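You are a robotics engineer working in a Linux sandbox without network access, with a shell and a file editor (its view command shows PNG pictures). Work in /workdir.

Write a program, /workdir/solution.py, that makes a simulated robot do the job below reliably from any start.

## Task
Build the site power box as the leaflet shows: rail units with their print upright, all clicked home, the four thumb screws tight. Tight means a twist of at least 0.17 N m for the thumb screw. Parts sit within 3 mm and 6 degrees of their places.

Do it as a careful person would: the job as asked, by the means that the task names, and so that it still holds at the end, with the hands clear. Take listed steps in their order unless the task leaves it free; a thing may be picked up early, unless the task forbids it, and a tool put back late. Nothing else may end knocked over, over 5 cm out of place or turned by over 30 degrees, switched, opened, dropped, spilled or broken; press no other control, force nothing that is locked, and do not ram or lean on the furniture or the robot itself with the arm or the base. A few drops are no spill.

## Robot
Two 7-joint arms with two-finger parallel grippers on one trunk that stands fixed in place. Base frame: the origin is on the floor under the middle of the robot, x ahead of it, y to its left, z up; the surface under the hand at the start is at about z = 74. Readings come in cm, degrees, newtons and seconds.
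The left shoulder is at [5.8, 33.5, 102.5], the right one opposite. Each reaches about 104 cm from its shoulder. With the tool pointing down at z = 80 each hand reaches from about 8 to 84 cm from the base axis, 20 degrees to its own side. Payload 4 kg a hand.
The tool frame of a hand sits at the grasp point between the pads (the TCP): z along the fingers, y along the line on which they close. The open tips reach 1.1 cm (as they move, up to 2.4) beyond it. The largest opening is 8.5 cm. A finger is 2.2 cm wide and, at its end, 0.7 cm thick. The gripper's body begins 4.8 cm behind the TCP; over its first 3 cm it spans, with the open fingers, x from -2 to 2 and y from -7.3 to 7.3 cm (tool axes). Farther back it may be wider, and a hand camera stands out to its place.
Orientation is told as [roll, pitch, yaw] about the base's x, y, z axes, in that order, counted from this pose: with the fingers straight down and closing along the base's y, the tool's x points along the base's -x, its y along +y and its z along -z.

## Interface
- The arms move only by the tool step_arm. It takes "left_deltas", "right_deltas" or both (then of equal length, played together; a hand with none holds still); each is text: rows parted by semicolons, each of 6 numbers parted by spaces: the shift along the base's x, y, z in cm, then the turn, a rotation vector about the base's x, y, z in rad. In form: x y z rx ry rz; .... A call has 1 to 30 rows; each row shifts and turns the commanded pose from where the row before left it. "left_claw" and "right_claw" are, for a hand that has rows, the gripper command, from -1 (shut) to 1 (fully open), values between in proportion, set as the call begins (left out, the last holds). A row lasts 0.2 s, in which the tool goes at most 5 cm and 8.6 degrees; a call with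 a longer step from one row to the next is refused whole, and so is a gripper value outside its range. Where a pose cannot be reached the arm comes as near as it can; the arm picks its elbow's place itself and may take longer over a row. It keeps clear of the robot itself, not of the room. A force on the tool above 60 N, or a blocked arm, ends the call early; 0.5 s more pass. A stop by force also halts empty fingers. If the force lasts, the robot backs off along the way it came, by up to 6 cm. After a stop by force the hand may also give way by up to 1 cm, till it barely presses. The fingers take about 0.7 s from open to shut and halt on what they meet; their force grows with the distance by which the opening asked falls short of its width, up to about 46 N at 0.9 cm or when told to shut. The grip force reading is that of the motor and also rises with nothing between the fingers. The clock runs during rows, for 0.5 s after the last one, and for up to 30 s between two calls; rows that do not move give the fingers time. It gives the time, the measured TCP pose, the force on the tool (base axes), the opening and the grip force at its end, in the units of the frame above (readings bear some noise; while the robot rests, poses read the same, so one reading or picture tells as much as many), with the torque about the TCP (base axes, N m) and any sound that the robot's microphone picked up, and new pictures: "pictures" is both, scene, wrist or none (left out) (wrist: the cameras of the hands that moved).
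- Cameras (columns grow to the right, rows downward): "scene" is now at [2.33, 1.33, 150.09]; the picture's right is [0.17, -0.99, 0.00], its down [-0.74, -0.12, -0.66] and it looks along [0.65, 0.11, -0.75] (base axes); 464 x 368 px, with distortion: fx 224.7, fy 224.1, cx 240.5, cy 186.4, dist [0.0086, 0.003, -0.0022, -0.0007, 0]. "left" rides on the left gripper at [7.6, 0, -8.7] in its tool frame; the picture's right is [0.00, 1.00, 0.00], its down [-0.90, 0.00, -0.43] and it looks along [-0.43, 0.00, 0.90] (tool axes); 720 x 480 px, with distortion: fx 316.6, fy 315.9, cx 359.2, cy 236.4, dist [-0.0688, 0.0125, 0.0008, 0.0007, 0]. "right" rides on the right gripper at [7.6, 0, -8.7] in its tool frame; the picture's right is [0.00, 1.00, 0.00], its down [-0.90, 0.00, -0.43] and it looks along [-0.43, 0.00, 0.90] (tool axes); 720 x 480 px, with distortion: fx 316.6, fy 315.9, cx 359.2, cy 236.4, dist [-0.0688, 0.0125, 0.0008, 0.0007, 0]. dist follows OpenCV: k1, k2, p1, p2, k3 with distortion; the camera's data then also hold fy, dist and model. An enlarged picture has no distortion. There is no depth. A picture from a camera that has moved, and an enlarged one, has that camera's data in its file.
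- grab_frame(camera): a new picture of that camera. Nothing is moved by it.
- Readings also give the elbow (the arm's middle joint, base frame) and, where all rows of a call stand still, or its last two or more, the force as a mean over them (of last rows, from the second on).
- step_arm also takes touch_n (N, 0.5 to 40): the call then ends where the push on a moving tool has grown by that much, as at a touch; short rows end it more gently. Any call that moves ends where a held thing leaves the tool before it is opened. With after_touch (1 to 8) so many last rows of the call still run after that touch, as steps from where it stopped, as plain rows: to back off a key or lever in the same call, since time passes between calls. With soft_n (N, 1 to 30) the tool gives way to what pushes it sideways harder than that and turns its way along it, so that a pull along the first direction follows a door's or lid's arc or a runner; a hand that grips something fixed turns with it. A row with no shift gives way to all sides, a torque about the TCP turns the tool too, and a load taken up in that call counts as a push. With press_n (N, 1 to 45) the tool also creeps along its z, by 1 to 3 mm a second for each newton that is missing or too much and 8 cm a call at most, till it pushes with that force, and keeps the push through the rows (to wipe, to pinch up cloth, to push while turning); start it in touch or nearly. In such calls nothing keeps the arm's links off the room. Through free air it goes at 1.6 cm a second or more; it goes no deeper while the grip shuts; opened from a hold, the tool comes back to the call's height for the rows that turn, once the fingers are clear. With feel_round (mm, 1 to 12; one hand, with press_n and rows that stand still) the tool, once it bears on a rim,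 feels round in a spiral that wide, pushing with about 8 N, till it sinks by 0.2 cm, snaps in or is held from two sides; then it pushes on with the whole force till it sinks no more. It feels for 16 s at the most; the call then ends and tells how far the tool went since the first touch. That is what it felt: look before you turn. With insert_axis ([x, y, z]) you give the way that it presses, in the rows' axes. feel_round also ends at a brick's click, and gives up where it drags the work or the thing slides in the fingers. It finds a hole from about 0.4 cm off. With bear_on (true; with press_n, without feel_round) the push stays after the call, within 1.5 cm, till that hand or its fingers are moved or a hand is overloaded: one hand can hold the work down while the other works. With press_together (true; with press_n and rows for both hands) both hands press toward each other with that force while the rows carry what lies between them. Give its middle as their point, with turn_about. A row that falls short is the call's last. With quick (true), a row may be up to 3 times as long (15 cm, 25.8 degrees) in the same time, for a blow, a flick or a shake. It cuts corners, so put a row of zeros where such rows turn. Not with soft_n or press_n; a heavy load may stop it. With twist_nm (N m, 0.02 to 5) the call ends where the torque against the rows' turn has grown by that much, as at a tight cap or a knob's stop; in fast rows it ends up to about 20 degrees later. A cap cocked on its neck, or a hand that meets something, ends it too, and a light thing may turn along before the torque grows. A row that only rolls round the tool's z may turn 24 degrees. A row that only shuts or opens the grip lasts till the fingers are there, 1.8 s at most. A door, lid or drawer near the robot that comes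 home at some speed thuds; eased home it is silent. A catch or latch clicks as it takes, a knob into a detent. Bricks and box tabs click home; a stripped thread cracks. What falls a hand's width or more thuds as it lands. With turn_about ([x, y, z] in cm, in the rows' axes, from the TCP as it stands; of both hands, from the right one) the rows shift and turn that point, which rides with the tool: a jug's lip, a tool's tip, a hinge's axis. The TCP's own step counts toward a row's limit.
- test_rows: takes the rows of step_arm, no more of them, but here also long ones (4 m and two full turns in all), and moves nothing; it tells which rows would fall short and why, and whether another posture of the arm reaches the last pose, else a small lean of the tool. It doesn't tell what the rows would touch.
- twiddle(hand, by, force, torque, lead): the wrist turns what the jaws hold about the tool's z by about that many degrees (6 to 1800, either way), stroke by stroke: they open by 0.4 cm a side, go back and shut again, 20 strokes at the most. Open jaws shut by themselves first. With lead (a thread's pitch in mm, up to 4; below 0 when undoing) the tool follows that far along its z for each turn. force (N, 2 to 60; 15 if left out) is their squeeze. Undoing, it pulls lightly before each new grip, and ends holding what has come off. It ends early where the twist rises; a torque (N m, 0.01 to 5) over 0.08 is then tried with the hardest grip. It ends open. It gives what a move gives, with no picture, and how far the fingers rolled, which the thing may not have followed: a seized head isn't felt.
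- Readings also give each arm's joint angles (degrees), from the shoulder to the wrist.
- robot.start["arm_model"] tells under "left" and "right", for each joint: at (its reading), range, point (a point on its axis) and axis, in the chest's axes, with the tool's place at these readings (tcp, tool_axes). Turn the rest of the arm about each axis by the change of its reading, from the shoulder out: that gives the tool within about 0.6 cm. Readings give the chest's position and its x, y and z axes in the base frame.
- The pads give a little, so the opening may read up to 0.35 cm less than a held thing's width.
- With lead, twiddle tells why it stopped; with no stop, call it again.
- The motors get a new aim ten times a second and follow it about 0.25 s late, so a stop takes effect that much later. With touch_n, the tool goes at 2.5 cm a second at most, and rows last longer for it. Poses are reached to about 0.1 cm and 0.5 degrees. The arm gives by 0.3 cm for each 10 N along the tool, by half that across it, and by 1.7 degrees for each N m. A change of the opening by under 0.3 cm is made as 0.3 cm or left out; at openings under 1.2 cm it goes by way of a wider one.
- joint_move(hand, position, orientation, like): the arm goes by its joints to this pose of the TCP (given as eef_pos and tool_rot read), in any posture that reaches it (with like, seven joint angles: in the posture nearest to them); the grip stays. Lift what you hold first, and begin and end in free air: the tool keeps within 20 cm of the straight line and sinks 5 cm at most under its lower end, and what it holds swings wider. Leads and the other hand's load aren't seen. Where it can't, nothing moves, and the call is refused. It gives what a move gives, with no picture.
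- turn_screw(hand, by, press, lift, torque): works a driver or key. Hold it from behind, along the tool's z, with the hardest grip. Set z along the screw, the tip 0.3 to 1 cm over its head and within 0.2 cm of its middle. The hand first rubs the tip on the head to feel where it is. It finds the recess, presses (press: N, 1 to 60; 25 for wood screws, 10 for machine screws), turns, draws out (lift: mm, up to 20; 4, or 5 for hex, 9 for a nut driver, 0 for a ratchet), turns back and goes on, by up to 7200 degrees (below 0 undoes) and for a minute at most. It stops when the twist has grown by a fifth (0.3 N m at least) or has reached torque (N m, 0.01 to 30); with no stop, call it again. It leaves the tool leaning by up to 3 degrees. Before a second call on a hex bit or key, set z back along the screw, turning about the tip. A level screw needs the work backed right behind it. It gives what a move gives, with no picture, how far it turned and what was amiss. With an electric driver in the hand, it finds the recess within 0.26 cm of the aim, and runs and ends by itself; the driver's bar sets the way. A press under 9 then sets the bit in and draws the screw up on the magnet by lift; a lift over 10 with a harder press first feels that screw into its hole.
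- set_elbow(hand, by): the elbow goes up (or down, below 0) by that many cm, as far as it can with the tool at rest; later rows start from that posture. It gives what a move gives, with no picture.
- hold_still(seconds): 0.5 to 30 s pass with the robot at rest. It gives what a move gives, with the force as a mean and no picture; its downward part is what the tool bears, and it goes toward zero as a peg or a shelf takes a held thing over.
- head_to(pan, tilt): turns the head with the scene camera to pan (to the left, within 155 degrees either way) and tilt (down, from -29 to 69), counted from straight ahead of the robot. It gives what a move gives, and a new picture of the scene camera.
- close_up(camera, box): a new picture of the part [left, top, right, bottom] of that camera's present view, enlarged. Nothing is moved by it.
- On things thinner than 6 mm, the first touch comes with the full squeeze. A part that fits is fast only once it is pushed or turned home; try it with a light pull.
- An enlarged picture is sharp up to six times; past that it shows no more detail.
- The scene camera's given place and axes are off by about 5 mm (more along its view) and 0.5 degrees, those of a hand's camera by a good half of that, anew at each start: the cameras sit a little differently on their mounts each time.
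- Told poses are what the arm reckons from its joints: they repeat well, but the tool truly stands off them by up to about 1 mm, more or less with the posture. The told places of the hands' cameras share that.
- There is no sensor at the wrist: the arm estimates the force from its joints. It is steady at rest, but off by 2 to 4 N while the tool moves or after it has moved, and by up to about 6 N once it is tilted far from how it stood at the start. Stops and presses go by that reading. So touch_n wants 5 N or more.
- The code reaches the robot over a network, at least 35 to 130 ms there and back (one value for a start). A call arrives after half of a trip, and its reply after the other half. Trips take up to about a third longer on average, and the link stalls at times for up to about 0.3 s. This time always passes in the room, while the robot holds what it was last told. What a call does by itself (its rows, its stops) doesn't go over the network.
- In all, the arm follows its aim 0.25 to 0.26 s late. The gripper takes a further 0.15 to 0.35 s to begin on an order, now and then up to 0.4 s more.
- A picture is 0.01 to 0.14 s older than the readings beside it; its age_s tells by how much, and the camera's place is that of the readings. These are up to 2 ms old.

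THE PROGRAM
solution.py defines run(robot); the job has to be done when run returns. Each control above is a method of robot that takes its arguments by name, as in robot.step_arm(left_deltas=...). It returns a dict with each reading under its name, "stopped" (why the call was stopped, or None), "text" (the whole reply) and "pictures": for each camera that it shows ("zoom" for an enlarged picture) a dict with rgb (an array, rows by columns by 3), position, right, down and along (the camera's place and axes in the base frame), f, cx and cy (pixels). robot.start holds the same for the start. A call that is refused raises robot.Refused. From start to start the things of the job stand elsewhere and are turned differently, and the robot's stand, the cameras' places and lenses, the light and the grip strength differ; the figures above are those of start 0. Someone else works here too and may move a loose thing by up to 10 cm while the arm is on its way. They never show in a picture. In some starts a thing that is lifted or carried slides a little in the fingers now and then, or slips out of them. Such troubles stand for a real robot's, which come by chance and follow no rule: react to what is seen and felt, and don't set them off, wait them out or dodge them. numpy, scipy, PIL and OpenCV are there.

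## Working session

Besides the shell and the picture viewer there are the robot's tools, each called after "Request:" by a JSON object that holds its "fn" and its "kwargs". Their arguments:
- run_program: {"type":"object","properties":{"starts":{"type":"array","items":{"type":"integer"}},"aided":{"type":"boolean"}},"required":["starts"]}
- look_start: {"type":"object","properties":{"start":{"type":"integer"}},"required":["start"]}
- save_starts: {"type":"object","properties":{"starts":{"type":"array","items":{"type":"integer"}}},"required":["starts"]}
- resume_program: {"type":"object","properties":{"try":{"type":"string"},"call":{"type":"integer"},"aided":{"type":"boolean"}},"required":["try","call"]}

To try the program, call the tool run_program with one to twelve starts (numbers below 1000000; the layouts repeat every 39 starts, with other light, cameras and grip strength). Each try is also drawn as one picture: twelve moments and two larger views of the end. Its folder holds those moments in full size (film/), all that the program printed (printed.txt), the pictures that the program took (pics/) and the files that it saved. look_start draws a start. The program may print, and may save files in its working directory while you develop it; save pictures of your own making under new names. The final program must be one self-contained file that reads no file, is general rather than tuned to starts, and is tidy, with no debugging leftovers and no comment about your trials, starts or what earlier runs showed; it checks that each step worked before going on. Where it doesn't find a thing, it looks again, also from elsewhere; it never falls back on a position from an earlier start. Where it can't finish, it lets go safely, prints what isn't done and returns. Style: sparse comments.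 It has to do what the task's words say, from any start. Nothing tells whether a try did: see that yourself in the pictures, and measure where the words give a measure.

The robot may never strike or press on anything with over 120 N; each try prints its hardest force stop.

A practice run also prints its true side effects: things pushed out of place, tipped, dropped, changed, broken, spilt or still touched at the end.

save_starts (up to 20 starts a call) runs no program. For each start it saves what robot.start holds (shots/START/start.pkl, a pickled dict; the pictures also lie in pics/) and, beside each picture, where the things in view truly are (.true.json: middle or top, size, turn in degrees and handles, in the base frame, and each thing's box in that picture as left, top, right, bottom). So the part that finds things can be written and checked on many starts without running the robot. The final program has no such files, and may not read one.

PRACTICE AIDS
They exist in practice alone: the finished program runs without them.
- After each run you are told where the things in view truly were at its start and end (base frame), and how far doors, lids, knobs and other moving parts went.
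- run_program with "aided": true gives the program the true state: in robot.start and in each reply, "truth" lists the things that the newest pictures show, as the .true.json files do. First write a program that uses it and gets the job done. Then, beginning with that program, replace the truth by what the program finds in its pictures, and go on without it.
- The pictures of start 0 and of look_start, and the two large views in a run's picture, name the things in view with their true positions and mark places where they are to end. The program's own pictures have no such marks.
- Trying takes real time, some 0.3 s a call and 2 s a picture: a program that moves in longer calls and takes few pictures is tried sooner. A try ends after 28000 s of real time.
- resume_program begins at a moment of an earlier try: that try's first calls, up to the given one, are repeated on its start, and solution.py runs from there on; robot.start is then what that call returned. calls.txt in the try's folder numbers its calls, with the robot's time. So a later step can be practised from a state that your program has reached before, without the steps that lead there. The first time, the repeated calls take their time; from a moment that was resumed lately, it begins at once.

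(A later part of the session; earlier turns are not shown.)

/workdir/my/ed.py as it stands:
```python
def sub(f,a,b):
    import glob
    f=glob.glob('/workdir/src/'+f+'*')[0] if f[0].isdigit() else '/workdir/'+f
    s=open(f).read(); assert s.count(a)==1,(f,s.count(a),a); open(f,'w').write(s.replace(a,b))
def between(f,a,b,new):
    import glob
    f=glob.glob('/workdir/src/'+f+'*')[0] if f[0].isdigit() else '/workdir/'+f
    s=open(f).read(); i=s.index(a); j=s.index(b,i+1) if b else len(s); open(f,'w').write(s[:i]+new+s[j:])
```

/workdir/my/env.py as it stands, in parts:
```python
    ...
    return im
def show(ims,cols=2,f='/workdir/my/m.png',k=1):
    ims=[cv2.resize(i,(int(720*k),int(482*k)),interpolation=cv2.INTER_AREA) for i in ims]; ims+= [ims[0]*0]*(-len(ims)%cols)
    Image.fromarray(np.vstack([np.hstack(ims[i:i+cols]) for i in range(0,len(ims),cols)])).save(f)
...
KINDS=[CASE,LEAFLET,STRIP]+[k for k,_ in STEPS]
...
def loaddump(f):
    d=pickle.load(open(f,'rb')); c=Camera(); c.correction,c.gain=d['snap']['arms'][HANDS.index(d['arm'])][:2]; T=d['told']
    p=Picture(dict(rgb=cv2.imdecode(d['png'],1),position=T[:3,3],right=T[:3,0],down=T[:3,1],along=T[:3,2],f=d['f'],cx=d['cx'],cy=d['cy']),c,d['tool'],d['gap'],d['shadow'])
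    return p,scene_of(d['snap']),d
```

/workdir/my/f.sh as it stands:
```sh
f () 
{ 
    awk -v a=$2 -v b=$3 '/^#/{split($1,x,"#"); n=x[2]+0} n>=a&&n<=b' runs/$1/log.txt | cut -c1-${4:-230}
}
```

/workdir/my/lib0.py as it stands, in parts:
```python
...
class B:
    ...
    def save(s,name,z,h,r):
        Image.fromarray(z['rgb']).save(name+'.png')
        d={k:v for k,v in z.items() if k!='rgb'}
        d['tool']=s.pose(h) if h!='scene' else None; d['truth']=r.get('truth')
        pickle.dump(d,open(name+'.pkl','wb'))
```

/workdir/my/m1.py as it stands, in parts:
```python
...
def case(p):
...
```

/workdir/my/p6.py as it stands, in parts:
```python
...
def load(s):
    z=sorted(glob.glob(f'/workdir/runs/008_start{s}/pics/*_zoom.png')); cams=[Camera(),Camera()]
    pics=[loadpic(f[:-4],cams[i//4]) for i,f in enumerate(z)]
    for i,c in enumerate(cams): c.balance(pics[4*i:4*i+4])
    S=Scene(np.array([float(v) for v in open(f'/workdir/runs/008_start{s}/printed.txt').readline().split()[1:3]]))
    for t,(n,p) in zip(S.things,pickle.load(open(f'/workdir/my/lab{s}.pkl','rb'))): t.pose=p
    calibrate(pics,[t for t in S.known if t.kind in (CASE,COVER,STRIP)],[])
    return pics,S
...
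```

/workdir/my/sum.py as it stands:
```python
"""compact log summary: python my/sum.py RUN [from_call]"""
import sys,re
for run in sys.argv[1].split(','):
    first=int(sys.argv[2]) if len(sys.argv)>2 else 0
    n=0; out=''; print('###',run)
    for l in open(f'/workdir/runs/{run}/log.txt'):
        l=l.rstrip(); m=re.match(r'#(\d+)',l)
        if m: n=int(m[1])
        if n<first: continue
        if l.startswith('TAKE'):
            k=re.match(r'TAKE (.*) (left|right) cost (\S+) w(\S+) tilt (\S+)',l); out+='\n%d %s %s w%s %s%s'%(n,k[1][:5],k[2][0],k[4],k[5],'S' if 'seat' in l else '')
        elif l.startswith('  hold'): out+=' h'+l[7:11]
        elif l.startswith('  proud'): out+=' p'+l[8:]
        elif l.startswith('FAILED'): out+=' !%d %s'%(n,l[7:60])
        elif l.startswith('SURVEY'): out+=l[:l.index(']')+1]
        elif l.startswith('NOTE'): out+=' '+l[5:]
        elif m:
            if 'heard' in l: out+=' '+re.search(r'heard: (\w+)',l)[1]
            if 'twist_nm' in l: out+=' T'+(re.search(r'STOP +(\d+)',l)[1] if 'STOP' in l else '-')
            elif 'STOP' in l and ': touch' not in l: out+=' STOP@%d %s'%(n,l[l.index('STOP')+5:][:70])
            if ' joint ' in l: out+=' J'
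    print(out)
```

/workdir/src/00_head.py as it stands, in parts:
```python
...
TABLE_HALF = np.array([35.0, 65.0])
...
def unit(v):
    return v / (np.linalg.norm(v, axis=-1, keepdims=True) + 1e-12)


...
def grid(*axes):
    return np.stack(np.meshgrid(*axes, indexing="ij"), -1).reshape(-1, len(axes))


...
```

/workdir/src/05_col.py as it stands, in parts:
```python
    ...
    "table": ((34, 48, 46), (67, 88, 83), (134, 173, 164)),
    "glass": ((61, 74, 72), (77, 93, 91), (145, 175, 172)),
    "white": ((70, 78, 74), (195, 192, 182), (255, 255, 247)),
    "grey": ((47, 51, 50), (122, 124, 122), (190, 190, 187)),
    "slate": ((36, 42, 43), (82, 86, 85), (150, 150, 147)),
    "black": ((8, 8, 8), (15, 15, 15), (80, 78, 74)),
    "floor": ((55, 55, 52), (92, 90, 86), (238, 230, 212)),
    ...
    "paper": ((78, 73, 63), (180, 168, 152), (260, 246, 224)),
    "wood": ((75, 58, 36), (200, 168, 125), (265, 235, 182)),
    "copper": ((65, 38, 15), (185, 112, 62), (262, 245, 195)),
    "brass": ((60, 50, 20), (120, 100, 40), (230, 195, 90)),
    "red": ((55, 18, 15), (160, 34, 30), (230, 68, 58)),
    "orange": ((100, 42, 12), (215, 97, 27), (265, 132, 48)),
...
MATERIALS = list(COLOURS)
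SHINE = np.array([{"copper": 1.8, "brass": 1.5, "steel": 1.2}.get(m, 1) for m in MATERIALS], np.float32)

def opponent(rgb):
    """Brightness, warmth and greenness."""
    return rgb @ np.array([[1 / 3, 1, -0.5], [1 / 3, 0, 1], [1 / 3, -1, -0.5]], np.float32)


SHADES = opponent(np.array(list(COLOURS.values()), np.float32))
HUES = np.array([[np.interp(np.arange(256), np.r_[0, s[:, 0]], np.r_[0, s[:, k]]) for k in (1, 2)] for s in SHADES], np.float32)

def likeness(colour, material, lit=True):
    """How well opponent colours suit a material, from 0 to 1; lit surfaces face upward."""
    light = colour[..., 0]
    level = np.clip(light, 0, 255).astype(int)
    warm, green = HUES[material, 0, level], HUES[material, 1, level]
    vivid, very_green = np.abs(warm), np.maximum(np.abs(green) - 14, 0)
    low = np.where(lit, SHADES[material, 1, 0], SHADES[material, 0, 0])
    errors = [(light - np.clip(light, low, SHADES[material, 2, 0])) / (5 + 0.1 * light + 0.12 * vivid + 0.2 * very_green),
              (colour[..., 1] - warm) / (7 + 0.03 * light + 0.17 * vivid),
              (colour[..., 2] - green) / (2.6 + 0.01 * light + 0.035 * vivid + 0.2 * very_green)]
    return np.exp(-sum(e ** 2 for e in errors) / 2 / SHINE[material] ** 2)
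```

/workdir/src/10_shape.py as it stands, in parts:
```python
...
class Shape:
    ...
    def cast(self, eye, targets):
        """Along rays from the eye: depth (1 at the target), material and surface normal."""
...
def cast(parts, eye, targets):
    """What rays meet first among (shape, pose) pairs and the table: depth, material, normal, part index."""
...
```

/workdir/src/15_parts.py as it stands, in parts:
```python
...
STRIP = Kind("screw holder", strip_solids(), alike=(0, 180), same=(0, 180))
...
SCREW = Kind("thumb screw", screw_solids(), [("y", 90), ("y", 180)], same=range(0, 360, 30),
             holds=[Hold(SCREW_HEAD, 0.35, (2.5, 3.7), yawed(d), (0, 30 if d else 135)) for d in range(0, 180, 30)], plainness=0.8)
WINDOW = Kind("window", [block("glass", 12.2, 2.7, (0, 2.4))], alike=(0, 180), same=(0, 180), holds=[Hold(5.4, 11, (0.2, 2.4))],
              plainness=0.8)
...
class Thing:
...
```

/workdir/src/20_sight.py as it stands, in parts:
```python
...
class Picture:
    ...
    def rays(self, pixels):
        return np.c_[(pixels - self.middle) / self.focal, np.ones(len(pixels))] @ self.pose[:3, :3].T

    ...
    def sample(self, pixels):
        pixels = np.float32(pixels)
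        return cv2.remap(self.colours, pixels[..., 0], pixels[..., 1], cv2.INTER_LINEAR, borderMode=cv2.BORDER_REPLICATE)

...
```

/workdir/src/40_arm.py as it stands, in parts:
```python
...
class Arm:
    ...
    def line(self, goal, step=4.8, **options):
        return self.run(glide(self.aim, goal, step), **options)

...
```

View /tmp/m.jpg

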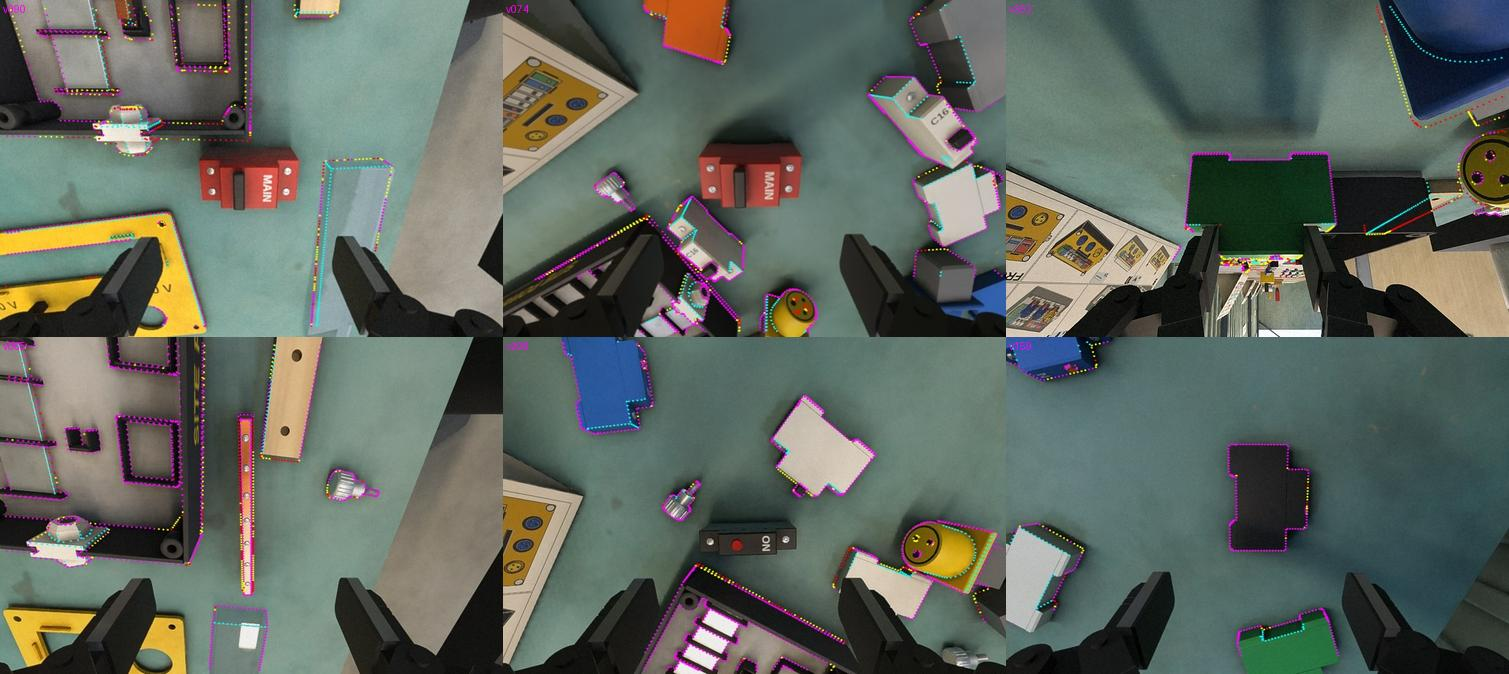

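```bash
cd /workdir/my; cat > c1.py <<'E'
from env import *
import sys
out=[]
for run in sys.argv[2:]:
    fs=sorted(glob.glob(f'/workdir/runs/{run}/p*.pkl'),key=lambda f:int(f.split('/p')[-1][:-4]))
    last=None; n=0
    for f in fs[12:]:
        p,S,d=loaddump(f)
        if n>60 and d['held'] is None and run[-2:] in('52','53','47','50'): continue
        n+=1
        T=d['truth'] or []
        things=[t for t in S.known]
        if d['held'] is not None: things.append(Thing(KINDS[d['held']],d['tool']@d['hold']))
        good=[t.kind in (SCREW,WINDOW,STRIP) or any(np.linalg.norm(q['centre']-t.centre)<.35 for q in T) for t in things]
        parts=[q for t in things for q in t.parts]; ok=np.array([g for t,g in zip(things,good) for q in t.parts]+[False,True])
        px=grid(np.arange(10,710,14.),np.arange(10,470,14.))
        r=[cast(parts+[p.fingers],p.eye,p.eye+20*p.rays(px+o)) for o in ((0,0),(6,0),(-6,0),(0,6),(0,-6))]
        dep,m,nrm,own=r[0]; same=np.all([(x[1]==m)&(x[3]==own)&(np.sum(x[2]*nrm,1)>.8) for x in r],0)&ok[own]
        pt=p.eye+20*p.rays(px)*dep[:,None]
        same&=np.all(np.abs(pt[:,:2]-S.table)<TABLE_HALF-3,1)&((own>=0)|(np.random.rand(len(px))<.1))
        rgb=p.rgb[px[:,1].astype(int),px[:,0].astype(int)]
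        col=p.sample(px[None])[0]
        view=unit(p.eye-pt)
        out.append(np.c_[m,col,nrm[:,2],np.sum(view*nrm,1),np.full(len(m),int(run[-2:])),np.full(len(m),int(f.split('/p')[-1][:-4])),rgb,np.full(len(m),d['shadow']),pt[:,2]][same])
np.save(sys.argv[1],np.vstack(out))
E
export OMP_NUM_THREADS=1; time (python3 c1.py /tmp/ca.npy 018_start40 018_start44 018_start52 018_start47 & python3 c1.py /tmp/cb.npy 018_start48 018_start53 018_start55 018_start50; wait); cat > c2.py <<'E'
from env import *
D=np.vstack([np.load('/tmp/ca.npy'),np.load('/tmp/cb.npy')])
W=np.full((3*330,6*300,3),255,np.uint8)
for i,m in enumerate(MATERIALS):
    d=D[D[:,0]==i]; 
    if not len(d): continue
    lit=d[:,4]>.75; lk=likeness(np.float32(d[:,1:4]),i,lit); lk2=likeness(np.float32(d[:,1:4]),i,False)
    print(m,len(d),'lit<.2: %.2f'%(lk[lit]<.2).mean(),'relaxed %.2f'%(lk2[lit]<.2).mean(),'side<.2: %.2f'%(lk[~lit]<.2).mean() if (~lit).any() else '')
    ox,oy=(i%6)*300,(i//6)*330
    cv2.putText(W,m,(ox+5,oy+15),0,.5,(0,0,0))
    d=d[np.random.permutation(len(d))[:5000]]
    vivid=np.abs(SHADES[i,:,1]).max()>60
    for k,y0,sc in ((2,110,.5 if vivid else 1.5),(3,260,1.0 if vivid else 2)):
        cv2.line(W,(ox,oy+y0),(ox+256,oy+y0),(200,200,200))
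        for q in d:
            y=int(oy+y0-q[k]*sc); x=int(ox+q[1])
            if oy<y<oy+329: W[y,x]=(255,0,0) if q[4]>.75 else (0,0,255)
        cv2.polylines(W,[np.int32(np.c_[ox+SHADES[i,:,0],oy+y0-SHADES[i,:,k-1]*sc])],False,(0,160,0),2)
Image.fromarray(W).save('/workdir/my/m.png')
E
python3 c2.py
```

```text
table 44609 lit<.2: 0.03 relaxed 0.02 
glass 7851 lit<.2: 0.17 relaxed 0.16 side<.2: 0.30
white 12980 lit<.2: 0.08 relaxed 0.03 side<.2: 0.17
grey 5623 lit<.2: 0.09 relaxed 0.02 side<.2: 0.07
slate 4209 lit<.2: 0.05 relaxed 0.00 side<.2: 0.06
black 27446 lit<.2: 0.06 relaxed 0.05 side<.2: 0.03
floor 31302 lit<.2: 0.08 relaxed 0.02 side<.2: 0.07
steel 5928 lit<.2: 0.02 relaxed 0.02 side<.2: 0.28
wood 6691 lit<.2: 0.08 relaxed 0.04 side<.2: 0.27
copper 350 lit<.2: 0.29 relaxed 0.13 side<.2: 0.00
brass 4 lit<.2: 0.25 relaxed 0.25 
red 5757 lit<.2: 0.33 relaxed 0.33 side<.2: 0.23
orange 4038 lit<.2: 0.05 relaxed 0.04 side<.2: 0.04
yellow 18757 lit<.2: 0.04 relaxed 0.02 side<.2: 0.06
green 3862 lit<.2: 0.06 relaxed 0.06 side<.2: 0.09
blue 8866 lit<.2: 0.13 relaxed 0.08 side<.2: 0.10
real	0m22.533s
user	0m41.057s
sys	0m1.190s
```

View /workdir/my/m.png

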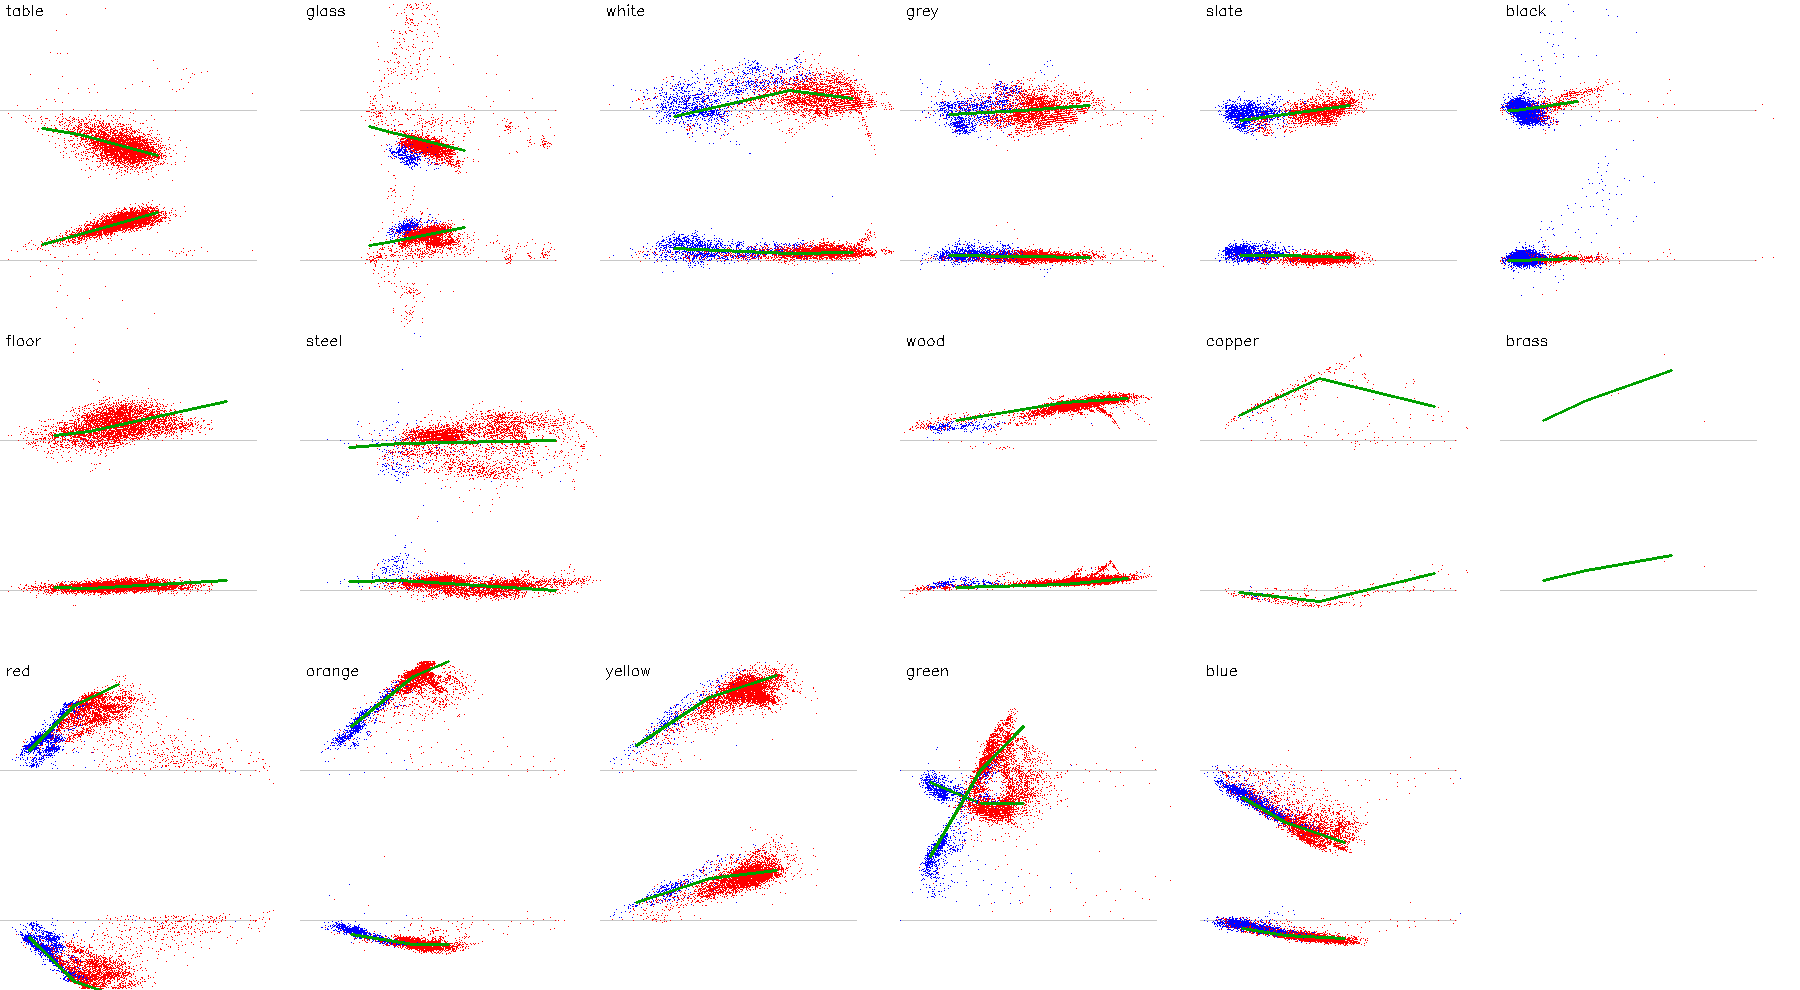

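```bash
cd /workdir; . my/f.sh; f 018_start48 158 186 170 | grep -v "^==" | cut -c1-200 | head -50; for s in 44 55 47 50; do python3 my/sum.py 018_start$s | sed 's/ search@[0-9]* [a-z ]*:-//g' | cut -c1-420 > /tmp/s$s.txt; head -2 /tmp/s$s.txt; grep -v "snap p-0.[0-2][0-9]$" /tmp/s$s.txt | tail -n +3 | grep -v "h0.[6-9][0-9]$"; done
```

```text
#158 317s step_ Rdeltas=12 Rclaw=1.0 | [ 75.93 -36.27  84.49] t15 F[ 0. -2.  1.] g8.48  
  look v159 odd [] supply 0.90 d0.05 e[-0. -0.  0.]; earth  0.93 d0.05 e[-0.1  0.1  0. ]
TAKE supply lamp right cost 7.9 w4.4 tilt 15/15 [ 78.8  -32.44  74.9 ] t90 h-65 -> [ 76.23 -25.    74.9 ] t90 h-125
#160 319s step_ Rdeltas=2 Rclaw=0.29 | [ 76.56 -35.9   80.12] t15 F[ 2. -0.  0.] g5.48  
#161 321s step_ Rdeltas=2 touch_n=12 | [ 76.76 -36.07  77.39] t15 F[-0. -3.  9.] g5.61  
FAILED the fingers met something at the supply lamp
#162 323s step_ Rdeltas=5 Rclaw=1.0 | [ 81.47 -33.57  84.53] t15 F[-0. -1.  1.] g8.53  
  look v163 odd [] supply 0.73 d0.08 e[-0.1  0.   0. ]
TAKE supply lamp right cost 8.2 w4.4 tilt 15/15 [ 78.88 -32.43  74.9 ] t90 h-65 -> [ 76.23 -25.    74.9 ] t90 h-125
#164 325s step_ Rdeltas=2 Rclaw=0.29 | [ 82.41 -33.33  80.07] t15 F[ 0. -1.  0.] g5.52  
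#165 327s step_ Rdeltas=2 touch_n=12 | [ 82.57 -33.55  77.92] t16 F[-1. -2.  3.] g5.56 STOP  2 : touch 
#166 328s step_ Rdeltas=1 touch_n=12 | [ 82.84 -34.    77.69] t16 F[ 1. -4. 13.] g5.71  
FAILED the fingers met something at the supply lamp
#167 330s step_ Rdeltas=5 Rclaw=1.0 | [ 80.68 -34.4   84.06] t31 F[ 1. -2.  0.] g8.53  
  look v168 odd [] supply 0.85 d0.39 e[-0. -0.  0.]
TAKE supply lamp right cost 8.7 w4.4 tilt 30/30 [ 79.17 -32.71  74.9 ] t90 h-67 -> [ 76.23 -25.    74.9 ] t90 h-125
#169 332s step_ Rdeltas=2 Rclaw=0.29 | [ 82.08 -33.85  80.07] t30 F[ 1. -2. -1.] g5.48  
#170 334s step_ Rdeltas=2 touch_n=12 | [ 82.24 -33.85  76.89] t30 F[ 2. -1.  4.] g5.52  
FAILED the fingers met something at the supply lamp
#171 336s step_ Rdeltas=5 Rclaw=1.0 | [ 75.13 -36.83  84.19] t30 F[ 2. -1. -1.] g8.53  
  look v172 odd [] supply 0.90 d0.78 e[-0.1 -0.   0. ]
TAKE supply lamp right cost 9.2 w4.4 tilt 30/30 [ 78.6  -32.84  74.9 ] t90 h-71 -> [ 76.3  -25.05  74.9 ] t90 h-126
#173 338s step_ Rdeltas=2 Rclaw=0.29 | [ 75.64 -36.2   80.12] t30 F[ 0. -1. -0.] g5.52  
#174 340s step_ Rdeltas=2 touch_n=12 | [ 75.83 -36.29  77.05] t30 F[ 1. -2.  6.] g5.56  
FAILED the fingers met something at the supply lamp
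#175 343s step_ Rdeltas=7 Rclaw=1.0 | [ 76.49 -35.95  84.41] t0 F[ 1. -0.  1.] g8.53  
  look v176 odd [] supply 0.92 d0.09 e[-0. -0.  0.]; earth  0.96 d0.03 e[-0.1  0.1  0. ]
TAKE supply lamp right cost 9.0 w4.4 tilt 0/0 [ 78.68 -32.87  74.9 ] t90 h-71 -> [ 76.45 -28.67  74.9 ] t90 h-130
#177 344s step_ Rdeltas=2 Rclaw=0.29 | [ 76.5  -35.94  79.94] t0 F[ 1. -2.  2.] g5.52  
#178 346s step_ Rdeltas=2 touch_n=12 | [ 76.8  -36.2   77.67] t1 F[2. 0. 4.] g5.56 STOP  2 : touch 
#179 348s step_ Rdeltas=1 touch_n=12 | [ 77.04 -36.53  77.63] t2 F[0. 0. 5.] g5.35 STOP  1 : touch 
#180 349s step_ Rdeltas=1 touch_n=12 | [ 77.16 -36.59  77.63] t2 F[-1.  1.  4.] g5.35 STOP  1 : touch 
FAILED the fingers met something at the supply lamp
#181 356s step_ Rdeltas=26 Rclaw=1.0 | [ 75.35 -37.17  84.37] t14 F[ 1. -1. -0.] g8.53  
  look v182 odd [] supply 0.89 d0.56 e[-0.1 -0.   0. ]; earth  0.99 d0.06 e[-0.1  0.1  0. ]
TAKE supply lamp right cost 8.9 w4.4 tilt 15/15 [ 79.12 -33.24  74.9 ] t90 h-71 -> [ 76.45 -28.67  74.9 ] t90 h-130
#183 357s step_ Rdeltas=2 Rclaw=0.29 | [ 75.98 -36.66  80.04] t15 F[ 1. -2.  1.] g5.52  
#184 359s step_ Rdeltas=2 touch_n=12 | [ 75.96 -36.64  76.65] t15 F[ 0. -1.  0.] g5.52  
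#185 361s step_ Rdeltas=1 Rclaw=-1.0 | [ 75.96 -36.6   76.63] t15 F[ 1. -1. -0.] g4.41  
#186 362s step_ Rdeltas=2 | [ 75.95 -36.64  78.19] t15 F[ 1. -2. -2.] g4.41  
### 018_start44
 search@28 suppl:0.86[ 73 -31  77] circu:0.81[64 -9 77]SURVEY lost []
29 cable l w3.4 0/0S h0.50 p-0.04 p-0.07
42 busba l w1.0 0/0S h0.63 p0.14 p-0.25
123 surge r w4.4 15/15 !126 the fingers met something at the surge arrester
127 surge r w4.4 30/30 !130 the fingers met something at the surge arrester
131 surge r w4.4 30/30 !134 the fingers met something at the surge arrester
174 suppl r w4.5 30/30S h0.87 p0.20 snap p0.02
229 circu r w4.4 30/30 !234 the fingers met something at the circuit breaker
235 circu r w4.4 15/15 !238 the fingers met something at the circuit breaker
239 circu r w4.4 30/30 !242 the fingers met something at the circuit breaker
284 neutr r w4.5 45/45 lost@291 screw 0.24 h0.39 J search@320 screw:0.63[51  8 75] J
362 yello r w4.4 35/45 lost@369 screw 0.35 h0.81 search@375 screw:0.99[51  8 75]
404 blue  l w4.4 0/0S h0.88 p0.13 snap p-0.58
430 blue  r w4.4 0/0S h0.67 p0.64 snap p0.41
445 cover l w1.3 15/15S h0.93 p0.09 p0.09
458 thumb r w2.2 30/60S J h0.79 p0.13 p0.13
473 thumb l w2.2 30/60S J h0.66 p0.70 p0.38 p0.38 thud
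502 thumb l w2.2 45/45S h0.74 p0.18 p0.18 !513 no way to take the thumb screw !513 no way to take the thumb screw !513 no way to take the thumb screw !513 no way to take the thumb screw !513 no way to take the thumb screw !513 no way to take the thumb screw !513 no way to take the thumb screw !513 no way to take the thumb screw !513 no way to take the thumb screw !513 no way to take the thumb screw !513 no way to tak
### 018_start55
 J cable:- suppl:0.81[ 43 -21  75] thumb:- cable:- thumb:- cable:- thumb:- cable:- thumb:0.63[99  0 75] search@40 leafl:0.76[87 17 87] cable:- search@44 cable:0.93[34 26 76]SURVEY lost []
45 cable l w3.4 15/15S h0.60 p0.01 p-0.07
58 busba l w1.0 0/0S h0.64 p-0.01 p-0.15
116 earth l w4.5 30/60 !120 the fingers met something at the earth leakage trip
172 suppl r w4.4 0/0 !176 the fingers met something at the supply lamp
177 suppl r w4.4 15/15 !181 the fingers met something at the supply lamp
182 suppl r w4.4 15/15 !186 the fingers met something at the supply lamp
212 suppl l w4.5 0/0S h0.89 snap p-0.01 p-0.09
295 neutr r w4.5 45/45 !299 the fingers met something at the neutral block lost@301 neutr 0.02 search@303 neutr:0.97[ 37 -15  75]
331 earth r w4.5 45/45 h0.49
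462 cover l w1.3 0/0S h0.96 p0.07 p0.07
474 thumb l w2.2 30/60S h0.80 p0.07 p0.07
487 thumb r w2.2 30/60S h0.68 p-0.14 p-0.14
513 thumb l w2.2 30/60S h0.73 p0.16 p0.16 !524 no way to take the thumb screw !524 no way to take the thumb screw !524 no way to take the thumb screw !524 no way to take the thumb screw !524 no way to take the thumb screw !524 no way to take the thumb screw !524 no way to take the thumb screw !524 no way to take the thumb screw !524 no way to take the thumb screw !524 no way to take the thumb screw !524 no way to tak
### 018_start47
 search@28 thumb:0.74[37 29 75]SURVEY lost []
29 cable l w3.4 15/15S h0.47 p0.00 p-0.06
42 busba l w1.0 0/0S h0.65 p0.06 p-0.34
55 main  l w4.4 15/15 !59 the fingers met something at the main switch
60 main  l w4.4 30/30 !65 the fingers met something at the main switch
66 main  l w4.4 0/0 !70 the fingers met something at the main switch
71 main  l w4.4 0/0 !75 the fingers met something at the main switch
88 main  l w4.5 45/45 h0.69 lost@101 main  0.37 search@103 main :0.57[69 32 77] lost@105 main  0.40 search@107 main :0.56[69 32 77] lost@109 main  0.41 search@111 main :0.56[69 32 77] lost@113 main  0.41 search@115 main :0.56[69 32 77] lost@117 main  0.41 search@119 main :0.56[69 32 77] lost@121 main  0.41 search@123 main :0.57[69 32 77] lost@125 main  0.42 !124 the main switch could not be made out search@127 main :
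214 main  l w4.5 0/0S !219 the fingers did not close on the main switch lost@221 main  0.00 search@223 main :0.80[70 23 77] lost@225 main  0.45 search@258 main :0.71[70 23 77] J lost@263 main  0.44 J search@298 main :0.68[70 23 77] lost@301 main  0.44 J search@336 main :0.66[70 23 77] lost@339 main  0.44 J search@374 main :0.69[70 23 77]
376 main  l w4.5 0/0S h0.89 p0.21 snap p0.05
390 earth r w4.4 0/0 !394 the fingers met something at the earth leakage trip
395 earth r w4.4 15/15 !399 the fingers met something at the earth leakage trip
400 earth r w4.4 15/15 !404 the fingers met something at the earth leakage trip
405 earth r w4.4 0/0 !409 the fingers met something at the earth leakage trip
410 earth r w4.4 30/30 !416 the fingers met something at the earth leakage trip
469 surge r w4.5 45/45 h0.50
482 surge l w4.5 0/0S h0.95 p0.11 snap p-0.07 J
525 circu r w4.5 30/60 STOP@531  18 : the held thing left the tool; the commanded pose is now the meas !531 the right arm was interrupted: stopped in row 18 (rig lost@531 circu 0.95 search@533 circu:0.90[ 56 -13  75]
562 circu l w4.5 0/0 h0.37
588 circu l w4.5 0/0S STOP@594  5 : the held thing left the tool; the commanded pose is now the measu !594 the left arm was interrupted: stopped in row 5 (left  lost@594 circu 0.73 lost@596 thumb 0.16 search@596 thumb:0.71[54 -3 75] circu:0.80[56 -9 75]
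650 neutr r w4.5 45/45 h0.49
675 earth r w4.5 45/45 h0.36
701 yello l w4.4 35/45 J h0.41
794 cover l w1.3 0/0S h0.98 p0.06 p0.06
806 thumb l w2.2 30/60S J h0.78 p0.14 p0.14
834 thumb r w2.2 45/45S h0.90 p0.61 p0.58 p0.55 p0.93 p0.84 p0.69 p0.54 h0.68 p0.37 p0.37
870 thumb r w2.2 15/15 h0.80 lost@883 case 0.39 J !923 the case is not to be seen J !962 the case is not to be seen J !1001 the case is not to be seen J !1040 the case is not to be seen J !1079 the case is not to be seen J !1118 the case is not to be seen J !1157 the case is not to be seen J !1196 the case is not to be seen !1233 the case is not to be seen J !1272 the case is not to be seen J !1311 the case is not to
### 018_start50
 search@33 cable:0.72[34 23 76]SURVEY lost []
34 cable l w3.4 15/15S h0.74 p-0.02 p-0.03
48 busba l w1.0 0/0S h0.71 p0.08 p0.07
88 earth r w4.5 0/0S h0.92 p0.15 snap p0.01
101 surge r w4.4 15/15 !104 the fingers met something at the surge arrester
106 surge r w4.4 15/15 !112 the fingers met something at the surge arrester J
116 surge r w4.4 30/30 !119 the fingers met something at the surge arrester
120 surge r w4.4 30/30 !123 the fingers met something at the surge arrester
148 surge r w4.5 0/0S STOP@154  8 : the held thing left the tool; the commanded pose is now the measu !154 the right arm was interrupted: stopped in row 8 (righ lost@154 surge 0.82 search@156 surge:0.56[ 71 -27  77]
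197 circu r w4.5 45/45 STOP@203  18 : the held thing left the tool; the commanded pose is now the meas !203 the right arm was interrupted: stopped in row 18 (rig lost@203 circu 0.92 search@205 circu:0.91[ 72 -26  75]
206 circu r w4.5 45/45 STOP@212  12 : the held thing left the tool; the commanded pose is now the meas !212 the right arm was interrupted: stopped in row 12 (rig lost@212 circu 0.96 search@214 circu:0.84[ 64 -28  75]
241 circu r w4.4 0/0 !245 the fingers met something at the circuit breaker
246 circu r w4.4 15/15 !249 the fingers met something at the circuit breaker
262 circu r w4.5 45/45 h0.87 STOP@271  2 : the held thing left the tool; the commanded pose is now the measu !271 something is under the circuit breaker lost@271 circu 0.87 search@273 circu:0.87[ 61 -27  77]
301 circu r w4.5 0/0S h0.97 p0.13 snap p0.02
326 neutr r w4.5 0/0S h0.76 p0.13 snap p0.01
339 earth r w4.5 0/0 h0.50
351 earth r w4.5 45/45 h0.40
403 blue  r w4.4 10/10 h0.27 !413 something is under the blue outlet h0.35 h0.37 h0.36 lost@431 blue  0.36 search@433 blue :0.85[ 72 -34  77]
497 cover l w1.3 0/0S STOP@503  9 : the held thing left the tool; the commanded pose is now the measu !503 the left arm was interrupted: stopped in row 9 (left  lost@503 cover 0.86 lost@505 case 0.34 cover:- cover:- cover:- cover:- cover:- cover:- cover:- cover:- cover:- cover:- cover:- cover:- cover:- cover:- cover:- cover:- cover:- cover:- cover:- !541 the case is not to be seen cover:- cover:- cover:- cover:- cove
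```

```bash
cd /workdir/my
python3 - <<'E'
from ed import *
between('05','SHINE = ','\n\n\ndef opponent','''SHINE = np.array([{"copper": 1.8, "brass": 1.5, "steel": 1.4}.get(m, 1) for m in MATERIALS], np.float32)
PALEST = np.array([0.58 if m in ("red", "orange", "yellow", "green", "blue", "copper") else 1 for m in MATERIALS], np.float32)''')
between('05','def likeness',None,'''def likeness(colour, material, lit=True):
    """How well opponent colours suit a material, from 0 to 1; lit surfaces face upward, and a sheen makes them paler."""
    light = colour[..., 0]
    level = np.clip(light, 0, 255).astype(int)
    warm, green = HUES[material, 0, level], HUES[material, 1, level]
    strength = (colour[..., 1] * warm + 4 * colour[..., 2] * green) / (warm ** 2 + 4 * green ** 2 + 1)
    strength = np.clip(strength, PALEST[material], 1)
    warm, green = warm * strength, green * strength
    vivid, very_green = np.abs(warm), np.maximum(np.abs(green) - 14, 0)
    low = np.where(lit, SHADES[material, 1, 0], SHADES[material, 0, 0])
    errors = [(light - np.clip(light, low, SHADES[material, 2, 0] / np.sqrt(strength))) / (5 + 0.1 * light + 0.12 * vivid + 0.2 * very_green),
              (colour[..., 1] - warm) / (7 + 0.04 * light + 0.14 * vivid),
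              (colour[..., 2] - green) / (2.6 + 0.012 * light + 0.035 * vivid + 0.17 * very_green)]
    return np.exp(-sum(e ** 2 for e in errors) / 2 / SHINE[material] ** 2)
''')
sub('05','"white": ((70, 78, 74), (195, 192, 182)','"white": ((66, 71, 66), (190, 187, 176)')
sub('05','"glass": ((61, 74, 72), (77, 93, 91), (145, 175, 172))','"glass": ((56, 73, 73), (74, 93, 93), (141, 173, 173))')
sub('05','"wood": ((75, 58, 36), (200, 168, 125)','"wood": ((45, 40, 24), (195, 168, 125)')
sub('05','"red": ((55, 18, 15), (160, 34, 30)','"red": ((42, 19, 16), (160, 34, 30)')
sub('05','"black": ((8, 8, 8), (15, 15, 15), (80, 78, 74))','"black": ((8, 8, 8), (15, 15, 15), (90, 86, 81))')
E
cat >> c2.py <<'E'
print('confusion: share of row material pixels that suit column material (>.3)')
use=[i for i,m in enumerate(MATERIALS) if (D[:,0]==i).sum()>300]
print('       '+' '.join(MATERIALS[j][:4] for j in use))
for i in use:
    d=D[D[:,0]==i]; print('%-6s'%MATERIALS[i],' '.join('%4d'%(100*(likeness(np.float32(d[:,1:4]),j,d[:,4]>.75)>.3).mean()) for j in use))
E
python3 c2.py
```

```text
table 44609 lit<.2: 0.03 relaxed 0.02 
glass 7851 lit<.2: 0.16 relaxed 0.16 side<.2: 0.07
white 12980 lit<.2: 0.07 relaxed 0.02 side<.2: 0.09
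grey 5623 lit<.2: 0.08 relaxed 0.01 side<.2: 0.05
slate 4209 lit<.2: 0.05 relaxed 0.00 side<.2: 0.06
black 27446 lit<.2: 0.05 relaxed 0.03 side<.2: 0.03
floor 31302 lit<.2: 0.08 relaxed 0.01 side<.2: 0.07
steel 5928 lit<.2: 0.00 relaxed 0.00 side<.2: 0.21
wood 6691 lit<.2: 0.07 relaxed 0.03 side<.2: 0.01
copper 350 lit<.2: 0.21 relaxed 0.02 side<.2: 0.00
brass 4 lit<.2: 0.25 relaxed 0.25 
red 5757 lit<.2: 0.14 relaxed 0.13 side<.2: 0.12
orange 4038 lit<.2: 0.03 relaxed 0.02 side<.2: 0.02
yellow 18757 lit<.2: 0.03 relaxed 0.01 side<.2: 0.03
green 3862 lit<.2: 0.01 relaxed 0.01 side<.2: 0.04
blue 8866 lit<.2: 0.09 relaxed 0.03 side<.2: 0.06
confusion: share of row material pixels that suit column material (>.3)
       tabl glas whit grey slat blac floo stee wood copp red oran yell gree blue
table    96   66    0    0    0    0    0    1    0    0    0    0    0    0    0
glass    68   83    2    3    4    2    3   15    0    4    0    0    0    0    0
white     1    3   89   49   23    7   81   95    1   75    0    0    0    0    0
grey      1    4   31   89   93   22   83   97    0   21    0    0    0    0    0
slate    15    3   12   74   91   34   72   91    0   17    0    0    0    0    0
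black     1    0    0    6   26   94    5   17    1   51    1    0    1    0    0
floor     0    0   13   54   75   39   90   83    0   38    0    0    0    0    0
steel     1    2   41   74   54    1   72   97    0   39    0    0    0    0    0
wood      0    0    0    0    0    0    0    0   92   95    0    0    2    0    0
copper    0    0    6    9    9    3    9   13    3   72    0   46    0    0    0
red       0    0    2    2    1    0    2    3    0    8   84    0    0    0    0
orange    0    0    0    0    0    0    0    0    0   38    0   96    0    0    0
yellow    0    0    0    0    0    0    0    0    0    0    0    0   95    0    0
green     0    0    0    0    0    0    0    0    0    0    0    0    0   97    0
blue      0    0    0    0    0    1    0    0    0    0    0    0    0    0   90
```

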